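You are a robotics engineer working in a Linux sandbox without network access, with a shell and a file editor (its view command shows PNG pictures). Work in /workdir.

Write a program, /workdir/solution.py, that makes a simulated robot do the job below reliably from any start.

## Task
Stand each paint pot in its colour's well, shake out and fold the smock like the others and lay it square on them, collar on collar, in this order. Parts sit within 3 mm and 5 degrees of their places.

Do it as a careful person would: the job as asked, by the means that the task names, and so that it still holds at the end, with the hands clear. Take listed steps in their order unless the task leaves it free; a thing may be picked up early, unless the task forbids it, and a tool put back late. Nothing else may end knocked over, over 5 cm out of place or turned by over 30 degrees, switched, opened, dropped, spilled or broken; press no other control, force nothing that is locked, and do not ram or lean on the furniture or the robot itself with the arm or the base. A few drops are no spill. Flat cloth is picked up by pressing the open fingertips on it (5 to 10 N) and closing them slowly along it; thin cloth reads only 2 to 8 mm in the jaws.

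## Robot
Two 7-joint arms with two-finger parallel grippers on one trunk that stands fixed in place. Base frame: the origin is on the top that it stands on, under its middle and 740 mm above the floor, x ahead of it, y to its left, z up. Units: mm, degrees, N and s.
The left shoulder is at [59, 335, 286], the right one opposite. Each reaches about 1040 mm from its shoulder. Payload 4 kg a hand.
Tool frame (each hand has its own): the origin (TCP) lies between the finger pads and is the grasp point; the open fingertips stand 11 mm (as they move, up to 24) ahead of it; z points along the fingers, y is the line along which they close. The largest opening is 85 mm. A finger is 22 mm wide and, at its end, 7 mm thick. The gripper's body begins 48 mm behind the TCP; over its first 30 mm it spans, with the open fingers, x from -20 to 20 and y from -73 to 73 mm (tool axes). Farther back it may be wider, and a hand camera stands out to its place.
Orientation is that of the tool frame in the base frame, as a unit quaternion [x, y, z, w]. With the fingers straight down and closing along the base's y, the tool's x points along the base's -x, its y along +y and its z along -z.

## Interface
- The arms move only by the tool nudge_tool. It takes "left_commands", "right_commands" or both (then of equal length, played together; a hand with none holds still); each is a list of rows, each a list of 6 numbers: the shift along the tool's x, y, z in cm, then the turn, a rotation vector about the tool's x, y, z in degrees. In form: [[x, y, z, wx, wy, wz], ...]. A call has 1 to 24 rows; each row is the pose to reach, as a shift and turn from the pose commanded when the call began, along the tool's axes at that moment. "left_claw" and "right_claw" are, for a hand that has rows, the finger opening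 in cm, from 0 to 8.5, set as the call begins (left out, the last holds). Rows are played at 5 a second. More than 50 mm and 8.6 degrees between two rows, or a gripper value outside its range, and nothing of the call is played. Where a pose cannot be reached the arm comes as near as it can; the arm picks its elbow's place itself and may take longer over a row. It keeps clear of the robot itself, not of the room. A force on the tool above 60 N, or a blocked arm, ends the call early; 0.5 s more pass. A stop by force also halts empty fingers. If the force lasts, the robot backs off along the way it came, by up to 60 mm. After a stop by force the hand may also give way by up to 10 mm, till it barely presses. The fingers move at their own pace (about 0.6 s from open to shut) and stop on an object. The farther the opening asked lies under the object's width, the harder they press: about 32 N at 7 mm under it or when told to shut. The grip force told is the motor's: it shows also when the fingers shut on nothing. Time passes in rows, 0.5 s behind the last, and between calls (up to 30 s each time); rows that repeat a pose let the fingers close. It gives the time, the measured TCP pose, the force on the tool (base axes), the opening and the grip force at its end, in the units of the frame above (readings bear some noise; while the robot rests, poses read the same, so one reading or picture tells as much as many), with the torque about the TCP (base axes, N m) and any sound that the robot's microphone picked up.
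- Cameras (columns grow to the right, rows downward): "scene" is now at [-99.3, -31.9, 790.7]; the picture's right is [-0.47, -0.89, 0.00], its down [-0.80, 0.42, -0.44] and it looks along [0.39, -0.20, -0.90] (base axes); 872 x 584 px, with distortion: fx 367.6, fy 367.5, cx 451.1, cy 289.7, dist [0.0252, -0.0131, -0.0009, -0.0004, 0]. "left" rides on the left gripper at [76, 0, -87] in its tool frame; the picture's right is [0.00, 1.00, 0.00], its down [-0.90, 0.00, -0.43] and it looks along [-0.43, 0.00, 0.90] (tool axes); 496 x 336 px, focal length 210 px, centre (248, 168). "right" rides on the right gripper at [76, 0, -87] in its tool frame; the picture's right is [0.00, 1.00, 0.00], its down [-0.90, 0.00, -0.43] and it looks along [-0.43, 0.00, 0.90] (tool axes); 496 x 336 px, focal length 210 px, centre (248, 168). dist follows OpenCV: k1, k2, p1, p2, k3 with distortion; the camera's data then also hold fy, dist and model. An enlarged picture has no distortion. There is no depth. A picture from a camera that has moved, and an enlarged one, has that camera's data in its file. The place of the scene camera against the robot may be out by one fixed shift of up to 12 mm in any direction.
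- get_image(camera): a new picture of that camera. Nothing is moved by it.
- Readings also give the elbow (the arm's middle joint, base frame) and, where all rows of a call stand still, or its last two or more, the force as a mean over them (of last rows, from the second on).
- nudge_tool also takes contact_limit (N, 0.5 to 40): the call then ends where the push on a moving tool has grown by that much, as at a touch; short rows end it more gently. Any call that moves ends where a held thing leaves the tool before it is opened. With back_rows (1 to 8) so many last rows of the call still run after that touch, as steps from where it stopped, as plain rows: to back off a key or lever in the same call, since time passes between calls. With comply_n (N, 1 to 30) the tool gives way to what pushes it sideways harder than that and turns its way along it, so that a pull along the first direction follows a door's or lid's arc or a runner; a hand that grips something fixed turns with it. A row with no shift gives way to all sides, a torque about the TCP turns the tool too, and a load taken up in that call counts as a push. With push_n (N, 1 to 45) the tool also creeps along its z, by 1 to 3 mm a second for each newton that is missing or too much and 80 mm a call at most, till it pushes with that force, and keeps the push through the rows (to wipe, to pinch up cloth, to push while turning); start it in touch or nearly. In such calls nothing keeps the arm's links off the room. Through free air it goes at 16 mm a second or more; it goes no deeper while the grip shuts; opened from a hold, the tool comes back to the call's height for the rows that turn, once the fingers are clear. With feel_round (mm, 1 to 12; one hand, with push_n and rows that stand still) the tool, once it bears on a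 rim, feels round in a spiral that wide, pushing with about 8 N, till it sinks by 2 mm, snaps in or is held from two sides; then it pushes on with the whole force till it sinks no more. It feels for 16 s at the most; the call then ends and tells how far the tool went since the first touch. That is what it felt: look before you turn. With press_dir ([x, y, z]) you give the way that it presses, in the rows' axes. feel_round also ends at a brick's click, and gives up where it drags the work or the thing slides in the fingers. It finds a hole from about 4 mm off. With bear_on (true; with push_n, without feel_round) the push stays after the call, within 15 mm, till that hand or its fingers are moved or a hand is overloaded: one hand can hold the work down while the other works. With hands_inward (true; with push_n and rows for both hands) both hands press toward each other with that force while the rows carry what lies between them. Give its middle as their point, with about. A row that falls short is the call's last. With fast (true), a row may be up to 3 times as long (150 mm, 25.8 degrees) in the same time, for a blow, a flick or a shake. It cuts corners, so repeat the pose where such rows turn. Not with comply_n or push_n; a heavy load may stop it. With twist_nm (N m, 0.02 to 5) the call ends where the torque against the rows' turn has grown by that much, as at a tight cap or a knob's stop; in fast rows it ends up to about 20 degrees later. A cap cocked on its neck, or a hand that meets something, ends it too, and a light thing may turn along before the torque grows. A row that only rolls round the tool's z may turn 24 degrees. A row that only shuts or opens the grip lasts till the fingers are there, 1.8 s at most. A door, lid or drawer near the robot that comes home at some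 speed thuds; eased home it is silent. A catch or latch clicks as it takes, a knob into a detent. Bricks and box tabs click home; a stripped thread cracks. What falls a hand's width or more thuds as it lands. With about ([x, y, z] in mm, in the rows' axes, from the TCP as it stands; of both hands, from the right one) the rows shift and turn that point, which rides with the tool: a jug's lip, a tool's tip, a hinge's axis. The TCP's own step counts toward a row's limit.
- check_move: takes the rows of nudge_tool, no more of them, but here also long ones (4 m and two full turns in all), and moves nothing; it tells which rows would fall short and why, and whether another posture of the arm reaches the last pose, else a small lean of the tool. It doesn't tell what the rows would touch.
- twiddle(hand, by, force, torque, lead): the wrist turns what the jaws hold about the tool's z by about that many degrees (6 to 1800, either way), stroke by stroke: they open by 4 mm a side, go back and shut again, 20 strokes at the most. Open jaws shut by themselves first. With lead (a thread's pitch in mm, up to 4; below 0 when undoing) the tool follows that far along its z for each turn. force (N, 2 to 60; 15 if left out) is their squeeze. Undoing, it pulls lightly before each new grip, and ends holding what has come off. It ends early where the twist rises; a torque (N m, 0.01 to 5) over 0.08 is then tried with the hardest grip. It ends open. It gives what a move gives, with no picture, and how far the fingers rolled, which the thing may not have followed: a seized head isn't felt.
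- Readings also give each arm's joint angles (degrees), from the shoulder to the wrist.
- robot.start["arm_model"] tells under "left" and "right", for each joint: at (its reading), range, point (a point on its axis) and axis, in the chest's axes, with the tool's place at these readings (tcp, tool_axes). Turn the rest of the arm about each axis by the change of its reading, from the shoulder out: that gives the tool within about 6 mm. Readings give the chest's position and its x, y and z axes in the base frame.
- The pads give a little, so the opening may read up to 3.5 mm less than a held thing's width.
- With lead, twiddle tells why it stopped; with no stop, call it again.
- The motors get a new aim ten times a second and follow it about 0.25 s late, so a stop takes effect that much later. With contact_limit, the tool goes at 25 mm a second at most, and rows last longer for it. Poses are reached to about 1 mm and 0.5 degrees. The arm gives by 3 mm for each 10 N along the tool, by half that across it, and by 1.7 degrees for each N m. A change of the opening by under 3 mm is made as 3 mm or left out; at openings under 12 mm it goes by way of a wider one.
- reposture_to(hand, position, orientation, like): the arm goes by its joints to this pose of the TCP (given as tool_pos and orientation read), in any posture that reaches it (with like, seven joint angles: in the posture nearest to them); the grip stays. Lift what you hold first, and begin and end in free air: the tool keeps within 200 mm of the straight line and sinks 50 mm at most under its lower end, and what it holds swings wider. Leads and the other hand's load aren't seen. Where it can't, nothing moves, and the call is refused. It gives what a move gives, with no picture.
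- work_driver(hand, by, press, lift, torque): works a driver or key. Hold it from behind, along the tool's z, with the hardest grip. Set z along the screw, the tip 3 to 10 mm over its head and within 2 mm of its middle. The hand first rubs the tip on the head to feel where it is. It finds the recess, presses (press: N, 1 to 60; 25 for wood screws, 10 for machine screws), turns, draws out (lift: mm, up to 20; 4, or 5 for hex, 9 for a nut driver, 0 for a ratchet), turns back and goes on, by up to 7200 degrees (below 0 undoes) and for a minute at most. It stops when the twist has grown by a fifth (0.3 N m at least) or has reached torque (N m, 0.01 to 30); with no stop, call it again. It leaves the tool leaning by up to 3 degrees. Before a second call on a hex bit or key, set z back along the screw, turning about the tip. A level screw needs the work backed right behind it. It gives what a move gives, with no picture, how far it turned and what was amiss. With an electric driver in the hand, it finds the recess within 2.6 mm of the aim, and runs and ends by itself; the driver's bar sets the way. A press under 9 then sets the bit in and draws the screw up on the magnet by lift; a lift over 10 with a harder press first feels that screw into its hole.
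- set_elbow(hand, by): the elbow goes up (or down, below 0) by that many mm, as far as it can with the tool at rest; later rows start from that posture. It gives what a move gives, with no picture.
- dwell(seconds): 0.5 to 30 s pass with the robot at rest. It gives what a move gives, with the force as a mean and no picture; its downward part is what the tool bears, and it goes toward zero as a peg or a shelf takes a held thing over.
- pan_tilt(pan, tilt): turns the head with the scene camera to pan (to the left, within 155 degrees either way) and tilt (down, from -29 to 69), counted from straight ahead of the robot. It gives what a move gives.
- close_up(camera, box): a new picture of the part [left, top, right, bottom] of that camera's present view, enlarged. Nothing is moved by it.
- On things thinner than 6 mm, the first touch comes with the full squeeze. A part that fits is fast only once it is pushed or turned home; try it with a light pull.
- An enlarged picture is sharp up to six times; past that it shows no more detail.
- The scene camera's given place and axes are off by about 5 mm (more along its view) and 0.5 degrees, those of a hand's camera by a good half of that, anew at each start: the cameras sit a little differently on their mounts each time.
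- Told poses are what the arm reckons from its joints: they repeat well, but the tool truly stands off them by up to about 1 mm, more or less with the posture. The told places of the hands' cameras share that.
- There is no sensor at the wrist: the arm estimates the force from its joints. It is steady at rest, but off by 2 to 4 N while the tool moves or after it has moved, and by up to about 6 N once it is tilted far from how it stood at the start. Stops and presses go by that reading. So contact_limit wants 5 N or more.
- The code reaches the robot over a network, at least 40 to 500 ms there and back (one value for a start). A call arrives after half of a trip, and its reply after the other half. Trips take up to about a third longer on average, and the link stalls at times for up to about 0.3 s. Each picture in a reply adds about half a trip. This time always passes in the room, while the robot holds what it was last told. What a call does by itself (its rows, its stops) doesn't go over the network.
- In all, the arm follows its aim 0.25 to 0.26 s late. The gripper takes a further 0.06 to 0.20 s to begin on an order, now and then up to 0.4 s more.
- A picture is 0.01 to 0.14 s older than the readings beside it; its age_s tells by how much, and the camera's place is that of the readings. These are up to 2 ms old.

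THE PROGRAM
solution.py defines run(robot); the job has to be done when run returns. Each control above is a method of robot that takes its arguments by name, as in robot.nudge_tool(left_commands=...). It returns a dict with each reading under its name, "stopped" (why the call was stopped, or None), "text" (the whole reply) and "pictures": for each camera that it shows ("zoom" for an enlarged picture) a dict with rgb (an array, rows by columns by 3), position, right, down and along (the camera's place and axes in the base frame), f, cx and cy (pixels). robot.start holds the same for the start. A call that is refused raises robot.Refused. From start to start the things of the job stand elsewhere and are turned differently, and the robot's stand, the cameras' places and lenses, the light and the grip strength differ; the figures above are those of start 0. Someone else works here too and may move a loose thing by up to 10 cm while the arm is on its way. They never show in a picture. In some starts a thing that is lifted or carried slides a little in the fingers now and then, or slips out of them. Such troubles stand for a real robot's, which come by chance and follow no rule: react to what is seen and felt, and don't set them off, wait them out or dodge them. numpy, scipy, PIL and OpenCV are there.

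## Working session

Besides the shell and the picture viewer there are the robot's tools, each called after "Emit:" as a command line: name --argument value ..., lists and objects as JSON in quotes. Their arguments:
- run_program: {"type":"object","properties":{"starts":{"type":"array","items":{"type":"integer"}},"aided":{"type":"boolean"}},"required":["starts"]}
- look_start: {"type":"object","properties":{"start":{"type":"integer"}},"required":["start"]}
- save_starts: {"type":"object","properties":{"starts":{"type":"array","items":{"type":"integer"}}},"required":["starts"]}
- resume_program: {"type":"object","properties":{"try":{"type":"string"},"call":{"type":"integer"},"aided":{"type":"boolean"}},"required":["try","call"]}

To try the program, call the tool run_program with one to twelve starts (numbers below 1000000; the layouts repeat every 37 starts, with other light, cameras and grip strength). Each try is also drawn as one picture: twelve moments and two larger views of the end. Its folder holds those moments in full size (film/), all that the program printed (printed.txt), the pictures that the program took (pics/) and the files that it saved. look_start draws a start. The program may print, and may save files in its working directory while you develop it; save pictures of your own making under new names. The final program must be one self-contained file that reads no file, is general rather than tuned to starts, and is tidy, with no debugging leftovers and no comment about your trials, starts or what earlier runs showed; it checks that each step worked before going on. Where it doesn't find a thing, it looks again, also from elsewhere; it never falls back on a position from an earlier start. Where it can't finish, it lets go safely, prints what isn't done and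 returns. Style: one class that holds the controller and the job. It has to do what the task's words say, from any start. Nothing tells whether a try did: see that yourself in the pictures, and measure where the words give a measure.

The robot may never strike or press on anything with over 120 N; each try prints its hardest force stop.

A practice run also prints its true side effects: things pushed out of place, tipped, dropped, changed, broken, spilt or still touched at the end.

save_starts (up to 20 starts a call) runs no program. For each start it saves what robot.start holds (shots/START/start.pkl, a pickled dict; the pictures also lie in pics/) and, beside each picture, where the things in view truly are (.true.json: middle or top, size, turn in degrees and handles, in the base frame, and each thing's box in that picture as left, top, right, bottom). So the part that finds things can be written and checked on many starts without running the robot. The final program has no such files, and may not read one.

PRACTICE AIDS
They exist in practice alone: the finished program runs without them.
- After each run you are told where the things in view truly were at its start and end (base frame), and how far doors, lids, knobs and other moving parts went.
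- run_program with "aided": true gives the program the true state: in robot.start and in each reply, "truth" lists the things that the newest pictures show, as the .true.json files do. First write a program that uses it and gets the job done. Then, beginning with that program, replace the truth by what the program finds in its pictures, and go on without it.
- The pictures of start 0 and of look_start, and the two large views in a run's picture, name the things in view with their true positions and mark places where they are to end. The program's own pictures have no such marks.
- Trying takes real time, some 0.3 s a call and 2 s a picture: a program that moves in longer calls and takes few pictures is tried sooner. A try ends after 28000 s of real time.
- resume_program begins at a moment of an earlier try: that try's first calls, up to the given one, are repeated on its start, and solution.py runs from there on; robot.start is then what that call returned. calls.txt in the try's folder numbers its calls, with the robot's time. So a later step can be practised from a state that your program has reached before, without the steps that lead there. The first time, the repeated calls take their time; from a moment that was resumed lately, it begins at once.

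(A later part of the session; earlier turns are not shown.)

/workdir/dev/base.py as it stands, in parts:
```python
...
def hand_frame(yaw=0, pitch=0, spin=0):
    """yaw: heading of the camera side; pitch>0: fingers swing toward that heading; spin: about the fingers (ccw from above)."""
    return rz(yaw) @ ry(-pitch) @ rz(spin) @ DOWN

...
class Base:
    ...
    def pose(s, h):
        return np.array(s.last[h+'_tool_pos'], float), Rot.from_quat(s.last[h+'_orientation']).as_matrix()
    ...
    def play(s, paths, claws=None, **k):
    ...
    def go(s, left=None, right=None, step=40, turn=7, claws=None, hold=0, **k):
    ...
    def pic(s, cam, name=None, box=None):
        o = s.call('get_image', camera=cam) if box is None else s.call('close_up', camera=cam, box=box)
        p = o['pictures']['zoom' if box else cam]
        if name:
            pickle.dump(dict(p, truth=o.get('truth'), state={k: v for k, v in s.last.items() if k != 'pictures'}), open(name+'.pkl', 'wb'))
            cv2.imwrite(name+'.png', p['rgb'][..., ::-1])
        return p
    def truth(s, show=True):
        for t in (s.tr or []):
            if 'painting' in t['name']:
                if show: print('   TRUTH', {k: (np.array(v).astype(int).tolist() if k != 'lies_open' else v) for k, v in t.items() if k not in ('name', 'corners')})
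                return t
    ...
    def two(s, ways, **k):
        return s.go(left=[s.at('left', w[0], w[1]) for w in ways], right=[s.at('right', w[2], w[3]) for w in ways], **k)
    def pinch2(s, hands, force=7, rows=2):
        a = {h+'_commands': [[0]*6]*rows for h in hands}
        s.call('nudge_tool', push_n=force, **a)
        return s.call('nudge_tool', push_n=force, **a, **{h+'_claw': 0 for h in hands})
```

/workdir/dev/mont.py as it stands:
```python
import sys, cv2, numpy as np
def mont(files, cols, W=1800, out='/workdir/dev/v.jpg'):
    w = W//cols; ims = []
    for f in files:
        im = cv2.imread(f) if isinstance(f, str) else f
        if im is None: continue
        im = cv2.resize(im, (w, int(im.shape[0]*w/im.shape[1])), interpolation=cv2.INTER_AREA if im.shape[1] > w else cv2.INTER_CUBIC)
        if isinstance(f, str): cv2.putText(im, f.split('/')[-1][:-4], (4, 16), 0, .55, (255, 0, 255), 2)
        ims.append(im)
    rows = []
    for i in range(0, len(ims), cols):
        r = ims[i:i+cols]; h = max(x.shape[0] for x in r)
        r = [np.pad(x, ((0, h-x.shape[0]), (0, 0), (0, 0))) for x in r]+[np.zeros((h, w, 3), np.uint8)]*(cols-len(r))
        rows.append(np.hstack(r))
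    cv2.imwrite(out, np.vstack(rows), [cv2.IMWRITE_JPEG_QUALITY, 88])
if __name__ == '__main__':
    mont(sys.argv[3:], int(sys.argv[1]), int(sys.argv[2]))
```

View /workdir/dev/v.jpg

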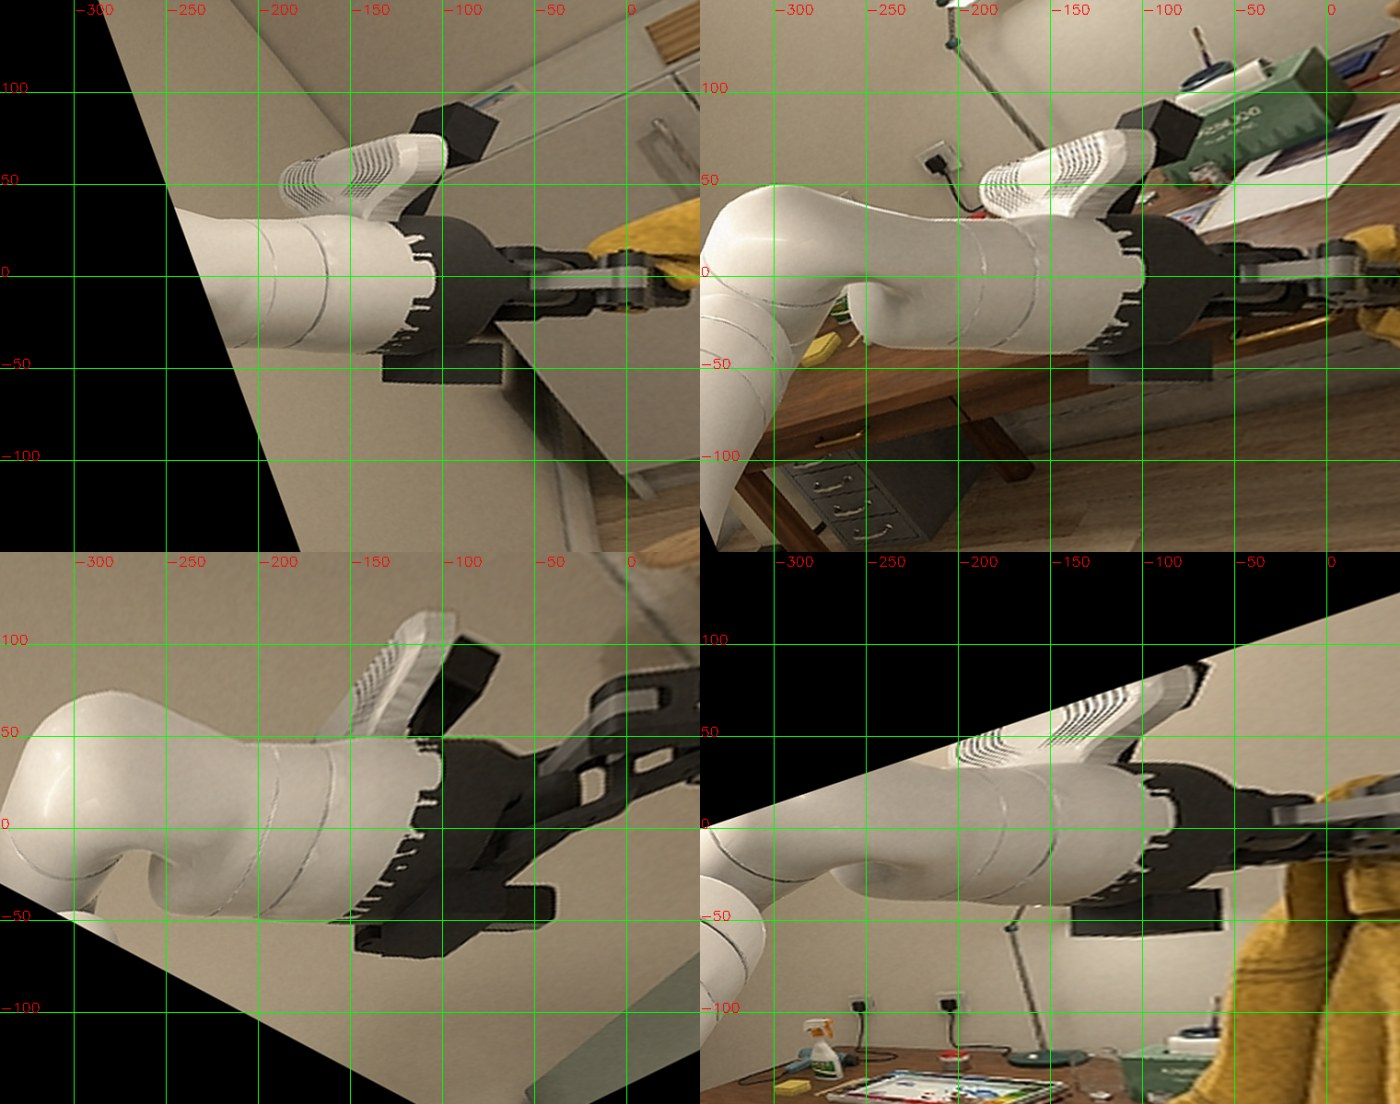

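```bash
cd /workdir; cat > dev/e9.py <<'EOF'
def run(robot):
    b = Base(robot)
    b.go(left=[([380, -200, 300], hand_frame(-75, 20))], right=[([450, -560, 250], hand_frame(-80))], claws={'left': 25, 'right': 25})
    b.go(left=([520, -216, 100], hand_frame(-90, 14)), right=([522, -502, 100], hand_frame(-90)))
    b.go(left=([520, -216, 29], None), right=([522, -502, 28], None), step=25)
    b.pinch2(['left', 'right'])
    b.two([([470, -205, 200], -90, [470, -492, 200], -90), ([330, -200, 480], -90, [330, -487, 480], -90)])
    b.pic('scene', 's1'); b.truth()
    PL, RL = b.pose('left'); PR, RR = b.pose('right')
    D = [(60, 0, 0), (60, 0, 0), (-40, 0, 0), (-40, 0, 0), (60, 0, 0), (60, 0, 0), (-40, 0, 0), (-40, 0, 0), (0, 0, 0), (0, 0, 0)]
    b.play({'left': [(PL+d, RL) for d in D], 'right': [(PR+d, RR) for d in D]}, fast=True)
    b.pic('scene', 's2'); b.truth()
    b.two([([260, -200, 460], -90, [260, -487, 460], -90), ([280, -200, 400], -90, [280, -487, 400], -90), ([370, -200, 300], -90, [370, -487, 300], -90), ([545, -200, 60], -90, [545, -487, 60], -90), ([555, -200, 32], -90, [555, -487, 32], -90)])
    b.go(left=(None, None), right=(None, None), claws={'left': 30, 'right': 30})
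    b.two([([540, -200, 150], -90, [540, -500, 150], -90), ([400, 0, 350], -45, [420, -340, 380], -10)], claws={'left': 85, 'right': 85})
    b.pic('scene', 's3', [250, 130, 650, 400]); b.truth()
    b.go(right=([420, -340, 380], hand_frame(0, 15)))
    b.pic('right', 'r1'); b.pic('right', 'r2', [90, 20, 406, 234])
EOF
cat dev/base.py dev/e9.py > solution.py
```

```text
(no output)
```

Emit:
resume_program --try "009_start1" --call 28 --aided true

```text
start 1: the program ran to its end; ended at 101 s after 16 calls; force stops 0; side effects: none; picture: runs/013_start1/film.png
truly, at the start (base frame, mm): paint pot middle [446.0, 179.0, 23.0], turned -34.0 degrees; paint pot middle [496.0, -13.0, 32.0], turned -17.0 degrees; paint pot middle [415.0, -53.0, 32.0], turned 100.0 degrees; paint pot middle [506.0, 94.0, 32.0], turned -109.0 degrees; paint pot middle [385.0, 17.0, 32.0], turned -74.0 degrees; yellow painting smock middle [110.0, -748.0, 32.0], its own corners (two of the hem, then the upper outer ends) [[105.0, -827.0, 1.0], [105.0, -754.0, 1.0], [214.0, -711.0, 1.0], [27.0, -793.0, 1.0]], the middle of its top edge [142.0, -668.0, 5.0], 21% lying open; folded smock middle [384.0, -702.0, 40.0], turned 95.0 degrees; pots board middle [370.0, 15.0, 5.0], turned 90.0 degrees; folded smock middle [371.0, -709.0, 19.0], turned 92.0 degrees; beech pot holder middle [288.0, 15.0, 18.0], turned 90.0 degrees; smock board middle [379.0, -707.0, 5.0], turned 93.0 degrees
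truly, at the end (base frame, mm): paint pot middle [446.0, 179.0, 23.0], turned -34.0 degrees; paint pot middle [496.0, -13.0, 32.0], turned -17.0 degrees; paint pot middle [415.0, -53.0, 32.0], turned 100.0 degrees; paint pot middle [506.0, 94.0, 32.0], turned -109.0 degrees; paint pot middle [385.0, 17.0, 32.0], turned -74.0 degrees; yellow painting smock middle [372.0, -345.0, 8.0], its own corners (two of the hem, then the upper outer ends) [[573.0, -185.0, 2.0], [575.0, -502.0, 2.0], [295.0, -509.0, 5.0], [297.0, -180.0, 1.0]], the middle of its top edge [262.0, -348.0, 5.0], 78% lying open; pots board middle [370.0, 15.0, 5.0], turned 90.0 degrees; beech pot holder middle [288.0, 15.0, 18.0], turned 90.0 degrees
2.9 t=79.7 
      L [519.9, -216.5, 28.0] w=24.7 F=[0.6, 3.7, 5.8] q=[50, 64, 10, 53, -24, 55, 56] el=[309, 45, 469]
      R [522.9, -502.0, 26.3] w=25.5 F=[-1.4, 1.8, 7.1] q=[-17, 45, 6, 96, -7, 39, -63] el=[345, -422, 582]
[5] nudge_tool real=6.5 t=81.6 
      L [520.7, -219.1, 28.3] w=2.1 F=[1.1, 1.9, 6.7] q=[50, 64, 10, 53, -24, 55, 56] el=[309, 44, 468]
      R [524.1, -502.1, 26.7] w=2.3 F=[-0.1, 0.6, 7.1] q=[-17, 45, 6, 97, -7, 38, -64] el=[344, -423, 582]
[6] nudge_tool real=12.9 t=85.0 
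      L [329.9, -199.5, 475.0] w=2.1 F=[0.2, 1.1, 0.1] q=[62, 27, 14, 46, -21, 89, 36] el=[153, 164, 661]
      R [330.6, -489.3, 477.6] w=2.3 F=[-0.5, 1.1, -1.0] q=[-18, 1, 13, 74, 0, 105, -59] el=[69, -339, 706]
[7] get_image real=1.7
   TRUTH {'centre': [320, -354, 247], 'top_z': 464, 'own_corners': [[343, -189, 452], [339, -508, 445], [332, -535, 135], [338, -191, 112]], 'lies_open': 0.17, 'neck': [319, -358, 54]}
[8] nudge_tool real=11.7 t=88.7 
      L [330.1, -198.8, 473.9] w=2.1 F=[0.1, 1.5, -0.6] q=[62, 26, 13, 47, -20, 88, 36] el=[153, 167, 663]
      R [331.4, -489.2, 477.1] w=2.9 F=[-0.3, 0.7, 0.0] q=[-18, 1, 13, 74, 0, 105, -59] el=[69, -339, 706]
[9] get_image real=1.9
   TRUTH {'centre': [370, -354, 250], 'top_z': 463, 'own_corners': [[344, -189, 443], [340, -508, 445], [445, -506, 155], [443, -223, 131]], 'lies_open': 0.23, 'neck': [398, -356, 58]}
[10] nudge_tool real=15.3 t=93.3 
      L [555.7, -200.9, 33.1] w=2.1 F=[1.0, -0.2, 0.6] q=[46, 67, 9, 44, -19, 62, 55] el=[334, 55, 449]
      R [553.3, -485.3, 31.3] w=2.9 F=[-0.7, 1.1, 0.8] q=[-14, 47, 6, 91, -7, 43, -66] el=[357, -408, 573]
[11] nudge_tool real=4.0 t=94.6 
      L [555.4, -200.9, 33.0] w=29.9 F=[0.9, 0.0, -0.5] q=[46, 67, 9, 44, -19, 62, 55] el=[333, 55, 449]
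      R [553.1, -485.4, 31.5] w=29.6 F=[-0.7, 1.1, 0.6] q=[-14, 47, 6, 91, -7, 43, -66] el=[357, -408, 573]
[12] nudge_tool real=5.0 t=98.5 
      L [399.5, 0.2, 349.9] w=85.3 F=[1.1, -0.5, 0.0] q=[60, 23, 26, 72, -10, 88, 9] el=[147, 189, 673]
      R [419.7, -339.9, 380.3] w=85.3 F=[0.6, 1.5, 0.1] q=[-12, 7, -12, 86, 2, 87, -10] el=[106, -345, 704]
[13] close_up real=1.2
   TRUTH {'centre': [372, -345, 8], 'top_z': 34, 'own_corners': [[573, -185, 2], [575, -502, 2], [295, -509, 5], [297, -180, 1]], 'lies_open': 0.78, 'neck': [262, -348, 5]}
[14] nudge_tool real=0.6 t=100.2 
      R [420.5, -340.6, 380.5] w=85.3 F=[-0.8, 1.5, -0.4] q=[-14, -4, -11, 99, -1, 70, 4] el=[28, -328, 705]
[15] get_image real=0.8
[16] close_up real=0.4
```

```bash
cd /workdir; cd runs/013_start1 && cat printed.txt | head -22;  python3 ../../dev/mont.py 2 1600 s1.png s3.png r1.png r2.png
```

```text
[1] nudge_tool real=1.5 t=75.1 
      L [379.8, -200.7, 300.3] w=24.7 F=[0.1, 2.2, -0.1] q=[65, 30, 17, 71, -19, 62, 30] el=[154, 138, 649]
      R [450.3, -559.1, 250.7] w=25.5 F=[-0.4, 0.5, -0.4] q=[-27, 22, 5, 89, -2, 69, -48] el=[200, -407, 675]
[2] nudge_tool real=1.3 t=77.2 
      L [520.8, -215.3, 100.0] w=24.7 F=[1.1, 1.1, 1.4] q=[50, 59, 12, 50, -23, 63, 55] el=[297, 56, 501]
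      R [522.0, -501.5, 99.4] w=25.5 F=[-0.5, 1.3, 0.0] q=[-16, 38, 6, 94, -5, 49, -65] el=[307, -409, 617]
[3] nudge_tool real=1.7 t=78.5 
      L [519.4, -215.4, 29.4] w=24.7 F=[0.8, 2.2, -0.1] q=[50, 64, 11, 54, -24, 55, 56] el=[309, 45, 471]
      R [522.9, -502.1, 28.5] w=25.2 F=[-0.2, 1.3, 0.9] q=[-17, 45, 6, 96, -7, 39, -63] el=[344, -422, 583]
[4] nudge_tool real=2.9 t=79.7 
      L [519.9, -216.5, 28.0] w=24.7 F=[0.6, 3.7, 5.8] q=[50, 64, 10, 53, -24, 55, 56] el=[309, 45, 469]
      R [522.9, -502.0, 26.3] w=25.5 F=[-1.4, 1.8, 7.1] q=[-17, 45, 6, 96, -7, 39, -63] el=[345, -422, 582]
[5] nudge_tool real=6.5 t=81.6 
      L [520.7, -219.1, 28.3] w=2.1 F=[1.1, 1.9, 6.7] q=[50, 64, 10, 53, -24, 55, 56] el=[309, 44, 468]
      R [524.1, -502.1, 26.7] w=2.3 F=[-0.1, 0.6, 7.1] q=[-17, 45, 6, 97, -7, 38, -64] el=[344, -423, 582]
[6] nudge_tool real=12.9 t=85.0 
      L [329.9, -199.5, 475.0] w=2.1 F=[0.2, 1.1, 0.1] q=[62, 27, 14, 46, -21, 89, 36] el=[153, 164, 661]
      R [330.6, -489.3, 477.6] w=2.3 F=[-0.5, 1.1, -1.0] q=[-18, 1, 13, 74, 0, 105, -59] el=[69, -339, 706]
[7] get_image real=1.7
   TRUTH {'centre': [320, -354, 247], 'top_z': 464, 'own_corners': [[343, -189, 452], [339, -508, 445], [332, -535, 135], [338, -191, 112]], 'lies_open': 0.17, 'neck': [319, -358, 54]}
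[8] nudge_tool real=11.7 t=88.7 
      L [330.1, -198.8, 473.9] w=2.1 F=[0.1, 1.5, -0.6] q=[62, 26, 13, 47, -20, 88, 36] el=[153, 167, 663]
```

View /workdir/dev/v.jpg

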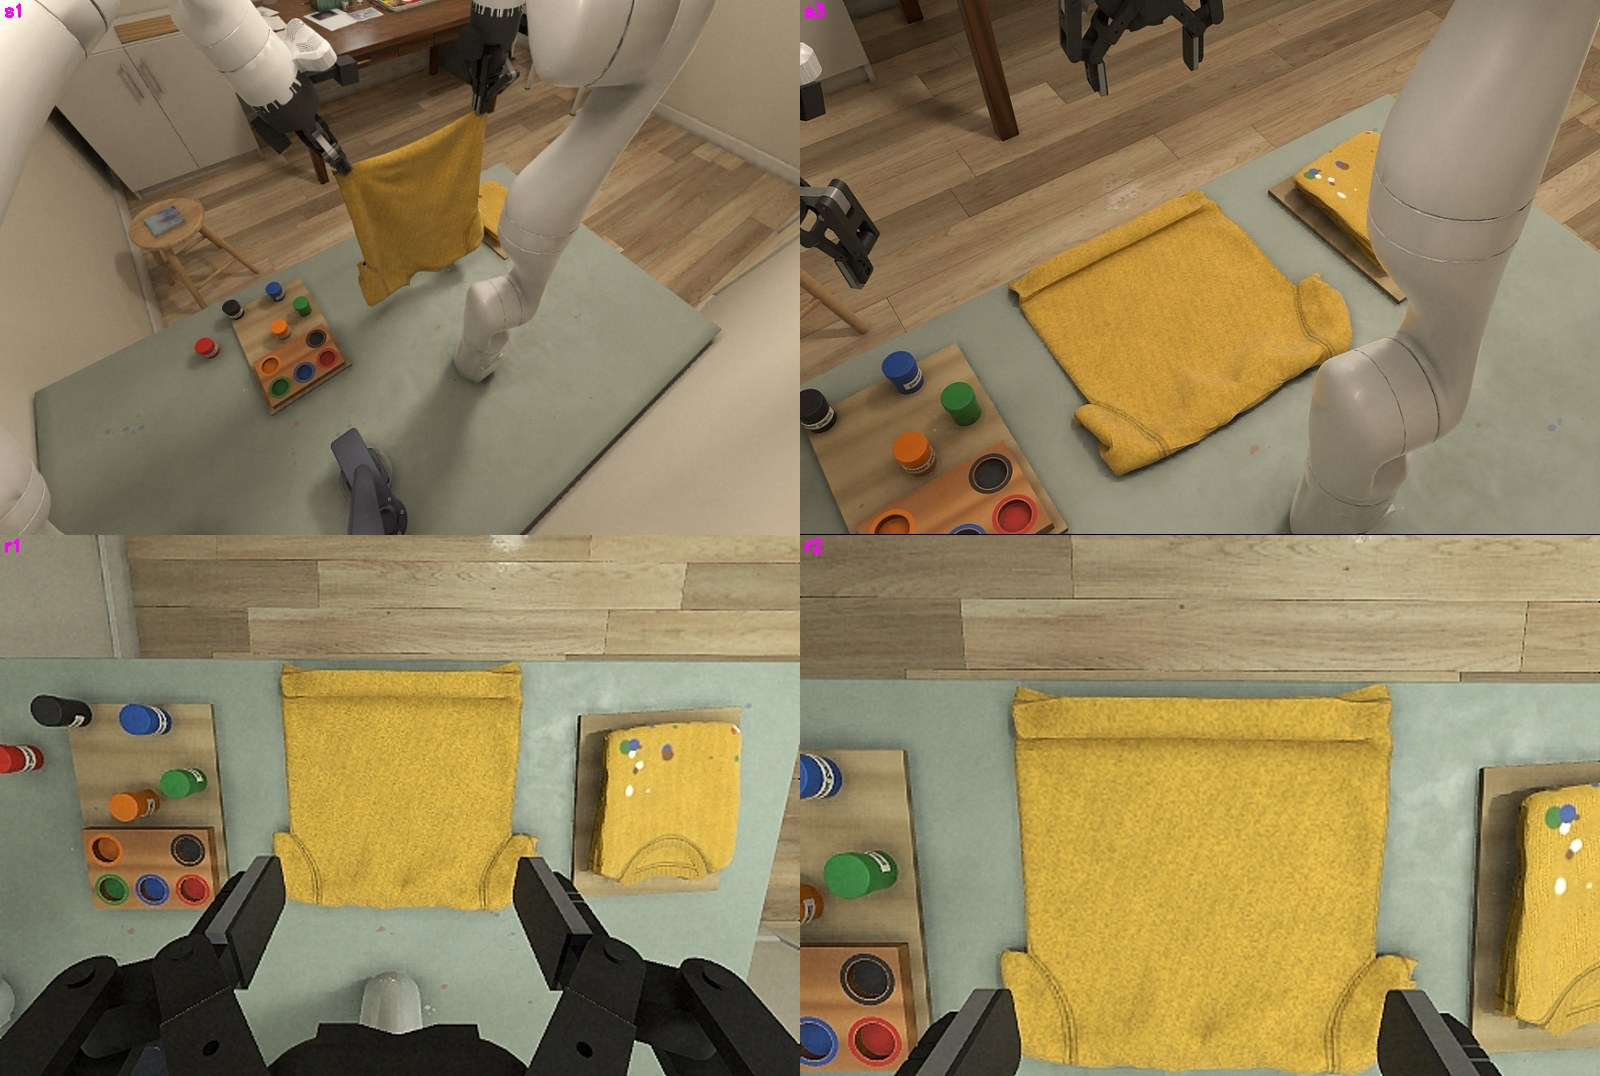

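```bash
cd /workdir; cat runs/013_start1/calls.txt | tail -18 | head -8; cat > dev/e10.py <<'EOF'
def run(robot):
    b = Base(robot)
    def w(x, z): return ([x, -200, z], -90, [x, -487, z], -90)
    b.two([w(170, 480)], step=25, hold=4)
    b.pic('scene', 's1'); b.truth()
    b.two([w(200, 440), w(260, 400), w(330, 340), w(520, 110), w(565, 50), w(575, 32)], step=30)
    b.go(left=(None, None), right=(None, None), claws={'left': 30, 'right': 30})
    b.two([([565, -200, 150], -90, [565, -500, 150], -90), ([400, 0, 350], -45, [330, -340, 450], -10)], claws={'left': 85, 'right': 85})
    b.pic('scene', 's3', [250, 130, 650, 400]); b.truth()
    b.go(right=([330, -340, 450], hand_frame(0, 10)))
    b.pic('right', 'r1'); b.pic('right', 'r2', [90, 0, 406, 214])
EOF
cat dev/base.py dev/e10.py > solution.py
```

```text
27 68.3 s close_up
28 71.3 s nudge_tool
29 75.1 s nudge_tool
30 77.2 s nudge_tool
31 78.5 s nudge_tool
32 79.7 s nudge_tool
33 81.6 s nudge_tool
34 85.0 s nudge_tool
```

Emit:
resume_program --try "013_start1" --call 34 --aided true

```text
start 1: the program ran to its end; ended at 101 s after 9 calls; force stops 0; side effects: none; picture: runs/014_start1/film.png
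truly, at the start (base frame, mm): paint pot middle [446.0, 179.0, 23.0], turned -34.0 degrees; paint pot middle [496.0, -13.0, 32.0], turned -17.0 degrees; paint pot middle [415.0, -53.0, 32.0], turned 100.0 degrees; paint pot middle [506.0, 94.0, 32.0], turned -109.0 degrees; paint pot middle [385.0, 17.0, 32.0], turned -74.0 degrees; yellow painting smock middle [110.0, -748.0, 32.0], its own corners (two of the hem, then the upper outer ends) [[105.0, -827.0, 1.0], [105.0, -754.0, 1.0], [214.0, -711.0, 1.0], [27.0, -793.0, 1.0]], the middle of its top edge [142.0, -668.0, 5.0], 21% lying open; folded smock middle [384.0, -702.0, 40.0], turned 95.0 degrees; pots board middle [370.0, 15.0, 5.0], turned 90.0 degrees; folded smock middle [371.0, -709.0, 19.0], turned 92.0 degrees; beech pot holder middle [288.0, 15.0, 18.0], turned 90.0 degrees; smock board middle [379.0, -707.0, 5.0], turned 93.0 degrees
truly, at the end (base frame, mm): paint pot middle [446.0, 179.0, 23.0], turned -34.0 degrees; paint pot middle [496.0, -13.0, 32.0], turned -17.0 degrees; paint pot middle [415.0, -53.0, 32.0], turned 100.0 degrees; paint pot middle [506.0, 94.0, 32.0], turned -109.0 degrees; paint pot middle [385.0, 17.0, 32.0], turned -74.0 degrees; yellow painting smock middle [387.0, -347.0, 5.0], its own corners (two of the hem, then the upper outer ends) [[576.0, -186.0, 2.0], [591.0, -494.0, -22.0], [311.0, -526.0, 6.0], [306.0, -181.0, 1.0]], the middle of its top edge [190.0, -348.0, 2.0], 88% lying open; pots board middle [370.0, 15.0, 5.0], turned 90.0 degrees; beech pot holder middle [288.0, 15.0, 18.0], turned 90.0 degrees
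[1] nudge_tool real=10.1 t=88.0 
      L [170.0, -199.6, 479.3] w=2.1 F=[1.4, -0.2, -1.4] q=[82, 24, 12, 46, -9, 97, 16] el=[89, 159, 669]
      R [170.7, -487.3, 479.6] w=2.3 F=[-0.4, 1.7, 0.1] q=[-25, -16, 18, 87, 5, 108, -46] el=[-49, -286, 690]
[2] get_image real=2.3
   TRUTH {'centre': [175, -349, 250], 'top_z': 466, 'own_corners': [[184, -185, 457], [179, -506, 447], [214, -530, 141], [218, -183, 119]], 'lies_open': 0.13, 'neck': [172, -351, 56]}
[3] nudge_tool real=20.9 t=93.6 
      L [576.8, -200.5, 33.5] w=2.1 F=[0.9, 1.9, 0.4] q=[42, 68, 6, 44, -20, 59, 58] el=[351, 71, 446]
      R [575.0, -487.3, 31.5] w=2.3 F=[-0.9, 1.0, 0.2] q=[-14, 49, 6, 86, -6, 45, -68] el=[366, -411, 563]
[4] nudge_tool real=4.1 t=94.9 
      L [576.5, -200.2, 33.0] w=29.9 F=[0.7, 1.3, 0.3] q=[42, 68, 6, 44, -20, 59, 58] el=[350, 71, 446]
      R [574.9, -487.4, 31.6] w=29.6 F=[-0.8, 0.7, -0.1] q=[-14, 49, 6, 87, -6, 45, -68] el=[366, -411, 564]
[5] nudge_tool real=4.9 t=98.8 
      L [399.8, 0.0, 349.9] w=85.3 F=[1.2, 0.7, 0.2] q=[59, 23, 24, 71, -9, 88, 9] el=[151, 192, 673]
      R [330.8, -339.2, 451.4] w=85.3 F=[0.7, 1.2, 0.3] q=[-11, -5, -7, 85, -1, 100, -7] el=[23, -328, 705]
[6] close_up real=1.6
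   TRUTH {'centre': [387, -347, 5], 'top_z': 31, 'own_corners': [[576, -186, 2], [591, -494, -22], [311, -526, 6], [306, -181, 1]], 'lies_open': 0.88, 'neck': [190, -348, 2]}
[7] nudge_tool real=0.6 t=100.4 
      R [330.8, -340.0, 449.6] w=85.3 F=[-1.0, 1.3, 0.0] q=[-10, -12, -5, 92, -2, 91, 5] el=[-30, -319, 697]
[8] get_image real=0.5
[9] close_up real=0.5
```

```bash
cd /workdir; cd runs/014_start1 && python3 ../../dev/mont.py 2 1600 s1.png s3.png r1.png r2.png
```

```text
(no output)
```

View /workdir/dev/v.jpg

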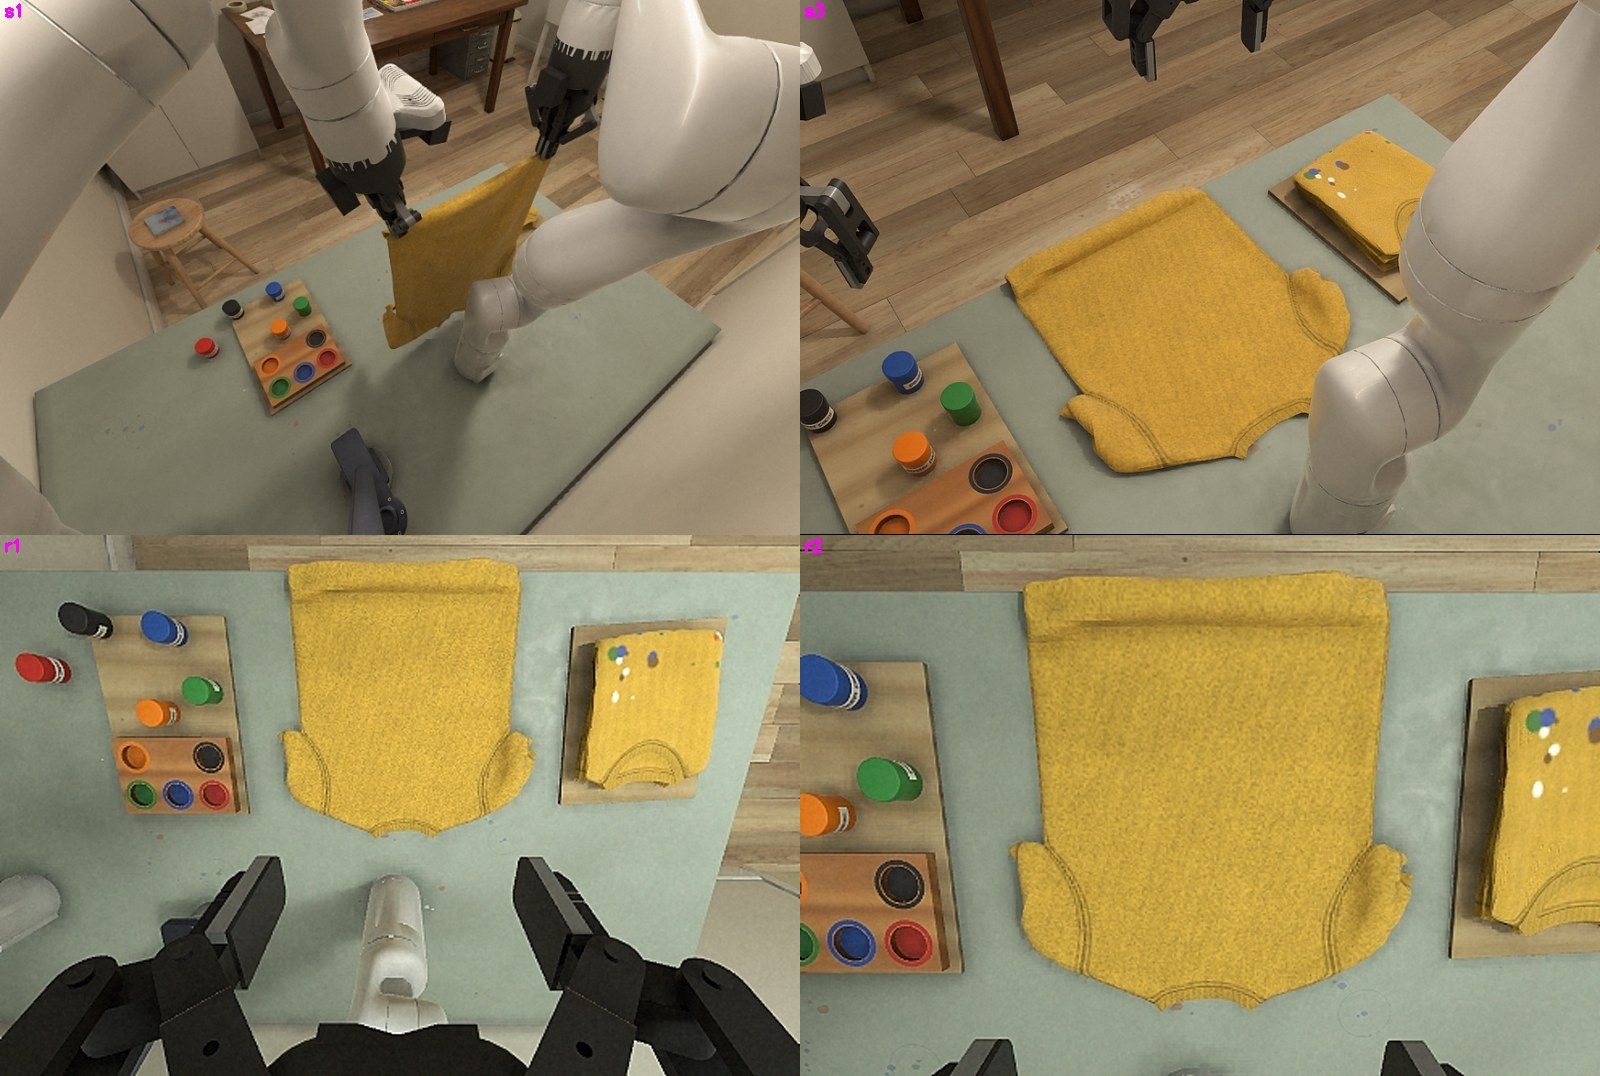

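```bash
cd /workdir; ls; ls dev runs; cat dev/base.py; cat dev/geo.py dev/mont.py
```

```text
dev
pics
runs
shots
solution.py
start0
dev:
base.py
e1.py
e10.py
e2.py
e3.py
e4.py
e5.py
e6.py
e7.py
e8.py
e9.py
geo.py
mont.py
sheet0.jpg
sheet12.jpg
sheet24.jpg
t.py
v.jpg
v.png

runs:
002_start1
004_start1
005_start1
006_start1
007_start1
008_start1
009_start1
010_start1
011_start1
012_start1
013_start1
014_start1
import time, pickle
import numpy as np, cv2
from scipy.spatial.transform import Rotation as Rot

DOWN = np.diag([1., -1, -1])
def rz(a): return Rot.from_euler('z', a, degrees=True).as_matrix()
def ry(a): return Rot.from_euler('y', a, degrees=True).as_matrix()
def rx(a): return Rot.from_euler('x', a, degrees=True).as_matrix()
def hand_frame(yaw=0, pitch=0, spin=0):
    """yaw: heading of the camera side; pitch>0: fingers swing toward that heading; spin: about the fingers (ccw from above)."""
    return rz(yaw) @ ry(-pitch) @ rz(spin) @ DOWN

class Arm:
    def __init__(s, m, chest):
        s.q0 = np.radians(m['at']); s.lim = np.radians(m['range'])
        s.pt = np.array(m['point'])+chest; s.ax = np.array(m['axis']); s.ax /= np.linalg.norm(s.ax, axis=1)[:, None]
        s.tcp = np.array(m['tcp'])+chest; s.R = Rot.from_matrix(np.array(m['tool_axes']).T).as_matrix()
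    def fk(s, q):
        R = np.eye(3); t = np.zeros(3); P = []; A = []
        for p, a, d in zip(s.pt, s.ax, q-s.q0):
            P.append(R@p+t); A.append(R@a)
            r = cv2.Rodrigues(a*d)[0]; t = t+R@(p-r@p); R = R@r
        return R@s.tcp+t, R@s.R, np.array(P), np.array(A)
    def ik(s, p, R, q, it=30, pull=0.):
        q = q.copy()
        for i in range(it):
            pc, Rc, P, A = s.fk(q)
            e = np.r_[(p-pc)/300, cv2.Rodrigues(R@Rc.T)[0].ravel()]
            J = np.vstack([np.cross(A, pc-P).T/300, A.T])
            Ji = J.T@np.linalg.inv(J@J.T+1e-4*np.eye(6))
            d = Ji@e
            if pull: d += (np.eye(7)-Ji@J)@(np.array([0, 0, -q[2], 0, 0, 0, 0])*pull)
            d *= min(1, .3/max(1e-9, abs(d).max()))
            q = np.clip(q+d, s.lim[:, 0], s.lim[:, 1])
            if abs(d).max() < 1e-4: break
        pc, Rc, P, A = s.fk(q)
        return q, np.linalg.norm(p-pc)+300*np.linalg.norm(cv2.Rodrigues(R@Rc.T)[0])
    def natural(s, p, R):
        """Elbow-up posture with the least wrist turn."""
        best = None
        for j7 in (0, 1.5, -1.5):
            w = p-R[:, 2]*310-s.pt[0]
            q = np.array([np.arctan2(w[1], w[0])*s.ax[0][2], .5, 0, 1.4, 0, 1.0, j7])
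            q, e = s.ik(p, R, q, 60, 1.)
            if best is None or e < best[1]-1: best = (q, e)
            if e < 1: break
        return best

class Base:
    def __init__(s, robot):
        s.r = robot; s.last = robot.start; s.n = 0; s.t0 = time.time(); s.tr = None
        am = robot.start.get('arm_model') or pickle.load(open('/workdir/shots/1/start.pkl', 'rb'))['arm_model']
        s.arm = {h: Arm(am[h], np.array([0, 0, 285.7])) for h in ('left', 'right')}
    def pose(s, h):
        return np.array(s.last[h+'_tool_pos'], float), Rot.from_quat(s.last[h+'_orientation']).as_matrix()
    def call(s, name, **k):
        t = time.time()
        o = getattr(s.r, name)(**k)
        if o.get('truth'): s.tr = o['truth']
        s.n += 1
        msg = f'[{s.n}] {name} real={time.time()-t:.1f}'
        if 'left_tool_pos' in o:
            s.last = o
            msg += f' t={o["t"]} {o["stopped"] or ""}'
            for h in ('left', 'right'):
                if h+'_commands' in k or k.get('hand') == h:
                    msg += f'\n      {h[0].upper()} {o[h+"_tool_pos"]} w={o[h+"_grip_width"]} F={o[h+"_wrist_force"]} q={[round(x) for x in o[h+"_joint angles"]]} el={[round(x) for x in o[h+"_elbow"]]}'
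            extra = [l for l in o['text'].split('\n') if l.split(':')[0] not in o and l != o['stopped']]
            if extra: msg += '\n      ' + ' | '.join(extra)
        print(msg, flush=True)
        return o
    def play(s, paths, claws=None, **k):
        n = len(next(iter(paths.values())))
        for i in range(0, n, 24):
            a = dict(k)
            for h, path in paths.items():
                p0, R0 = s.pose(h)
                a[h+'_commands'] = [list(map(float, np.r_[R0.T@(p-p0)/10, Rot.from_matrix(R0.T@R).as_rotvec(degrees=True)])) for p, R in path[i:i+24]]
                if claws and h in claws and i == 0: a[h+'_claw'] = claws[h]/10
            o = s.call('nudge_tool', **a)
            if o['stopped']: break
        return o
    def go(s, left=None, right=None, step=40, turn=7, claws=None, hold=0, **k):
        ways = {h: (w if isinstance(w, list) else [w]) for h, w in (('left', left), ('right', right)) if w is not None}
        cur = {h: s.pose(h) for h in ways}
        paths = {h: [] for h in ways}
        for j in range(len(next(iter(ways.values())))):
            tg = {h: (np.array(w[j][0], float) if w[j][0] is not None else cur[h][0], w[j][1] if w[j][1] is not None else cur[h][1]) for h, w in ways.items()}
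            rv = {h: Rot.from_matrix(cur[h][1].T@tg[h][1]).as_rotvec() for h in ways}
            n = max(1, *[int(np.ceil(max(np.linalg.norm(tg[h][0]-cur[h][0])/step, np.degrees(np.linalg.norm(rv[h]))/turn))) for h in ways])
            for h in ways:
                paths[h] += [(cur[h][0]+(tg[h][0]-cur[h][0])*i/n, cur[h][1]@Rot.from_rotvec(rv[h]*i/n).as_matrix()) for i in range(1, n+1)]
            cur = tg
        for h in ways: paths[h] += [paths[h][-1]]*hold
        return s.play(paths, claws, **k)
    def posture(s, h, p, R):
        q, e = s.arm[h].natural(np.array(p, float), R)
        print('   natural', np.degrees(q).round(), round(e, 1))
        return s.call('reposture_to', hand=h, position=list(map(float, p)), orientation=Rot.from_matrix(R).as_quat().tolist(), like=np.degrees(q).tolist())
    def pinch(s, h, force=7, rows=3):
        s.call('nudge_tool', **{h+'_commands': [[0]*6]*rows, 'push_n': force})
        return s.call('nudge_tool', **{h+'_commands': [[0]*6]*rows, 'push_n': force, h+'_claw': 0})
    def pic(s, cam, name=None, box=None):
        o = s.call('get_image', camera=cam) if box is None else s.call('close_up', camera=cam, box=box)
        p = o['pictures']['zoom' if box else cam]
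        if name:
            pickle.dump(dict(p, truth=o.get('truth'), state={k: v for k, v in s.last.items() if k != 'pictures'}), open(name+'.pkl', 'wb'))
            cv2.imwrite(name+'.png', p['rgb'][..., ::-1])
        return p
    def truth(s, show=True):
        for t in (s.tr or []):
            if 'painting' in t['name']:
                if show: print('   TRUTH', {k: (np.array(v).astype(int).tolist() if k != 'lies_open' else v) for k, v in t.items() if k not in ('name', 'corners')})
                return t
    def frame(s, h, p, yaw, lo=300, hi=690):
        """Closing axis level; least pitch about it that keeps the wrist in reach."""
        sh = np.array([60, 335 if h == 'left' else -335, 286.])
        for t in sorted(range(-80, 81, 2), key=abs):
            R = hand_frame(yaw, t)
            if lo < np.linalg.norm(np.array(p)-R[:, 2]*310-sh) < hi: return R
        return hand_frame(yaw, 0)
    def at(s, h, p, yaw): return (np.array(p, float), s.frame(h, p, yaw))
    def two(s, ways, **k):
        return s.go(left=[s.at('left', w[0], w[1]) for w in ways], right=[s.at('right', w[2], w[3]) for w in ways], **k)
    def pinch2(s, hands, force=7, rows=2):
        a = {h+'_commands': [[0]*6]*rows for h in hands}
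        s.call('nudge_tool', push_n=force, **a)
        return s.call('nudge_tool', push_n=force, **a, **{h+'_claw': 0 for h in hands})
import numpy as np, cv2, pickle
def project(p, X):
    X = np.asarray(X, float); d = X - p['position']
    x, y, z = d@p['right'], d@p['down'], d@p['along']
    z = np.where(z > 1, z, np.nan); x, y = x/z, y/z
    if 'dist' in p:
        k1, k2, p1, p2, k3 = p['dist']; r2 = x*x+y*y
        g = 1+k1*r2+k2*r2**2+k3*r2**3
        x, y = np.where(r2 < 3, x*g+2*p1*x*y+p2*(r2+2*x*x), np.nan), y*g+p1*(r2+2*y*y)+2*p2*x*y
    return np.stack([p['cx']+p['f']*x, p['cy']+p.get('fy', p['f'])*y], -1)
def ortho(p, x0, x1, y0, y1, res, z=0):
    """rows: x decreasing; cols: y decreasing"""
    xs = np.arange(x1, x0, -res); ys = np.arange(y1, y0, -res)
    X = np.stack([*np.meshgrid(xs, ys, indexing='ij'), np.full((len(xs), len(ys)), z)], -1)
    uv = np.nan_to_num(project(p, X), nan=-10).astype(np.float32)
    return cv2.remap(p['rgb'], uv[..., 0], uv[..., 1], cv2.INTER_LINEAR)
def grid(im, x1, y1, res, step=100):
    im = im.copy()
    for x in range(int(x1//step*step), int(x1-im.shape[0]*res), -step):
        r = int((x1-x)/res); cv2.line(im, (0, r), (im.shape[1], r), (255, 255, 255), 1); cv2.putText(im, str(x), (2, r-2), 0, .4, (255, 0, 0))
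    for y in range(int(y1//step*step), int(y1-im.shape[1]*res), -step):
        c = int((y1-y)/res); cv2.line(im, (c, 0), (c, im.shape[0]), (255, 255, 255), 1); cv2.putText(im, str(y), (c+2, 12), 0, .4, (255, 0, 0))
    return im
import sys, cv2, numpy as np
def mont(files, cols, W=1800, out='/workdir/dev/v.jpg'):
    w = W//cols; ims = []
    for f in files:
        im = cv2.imread(f) if isinstance(f, str) else f
        if im is None: continue
        im = cv2.resize(im, (w, int(im.shape[0]*w/im.shape[1])), interpolation=cv2.INTER_AREA if im.shape[1] > w else cv2.INTER_CUBIC)
        if isinstance(f, str): cv2.putText(im, f.split('/')[-1][:-4], (4, 16), 0, .55, (255, 0, 255), 2)
        ims.append(im)
    rows = []
    for i in range(0, len(ims), cols):
        r = ims[i:i+cols]; h = max(x.shape[0] for x in r)
        r = [np.pad(x, ((0, h-x.shape[0]), (0, 0), (0, 0))) for x in r]+[np.zeros((h, w, 3), np.uint8)]*(cols-len(r))
        rows.append(np.hstack(r))
    cv2.imwrite(out, np.vstack(rows), [cv2.IMWRITE_JPEG_QUALITY, 88])
if __name__ == '__main__':
    mont(sys.argv[3:], int(sys.argv[1]), int(sys.argv[2]))
```

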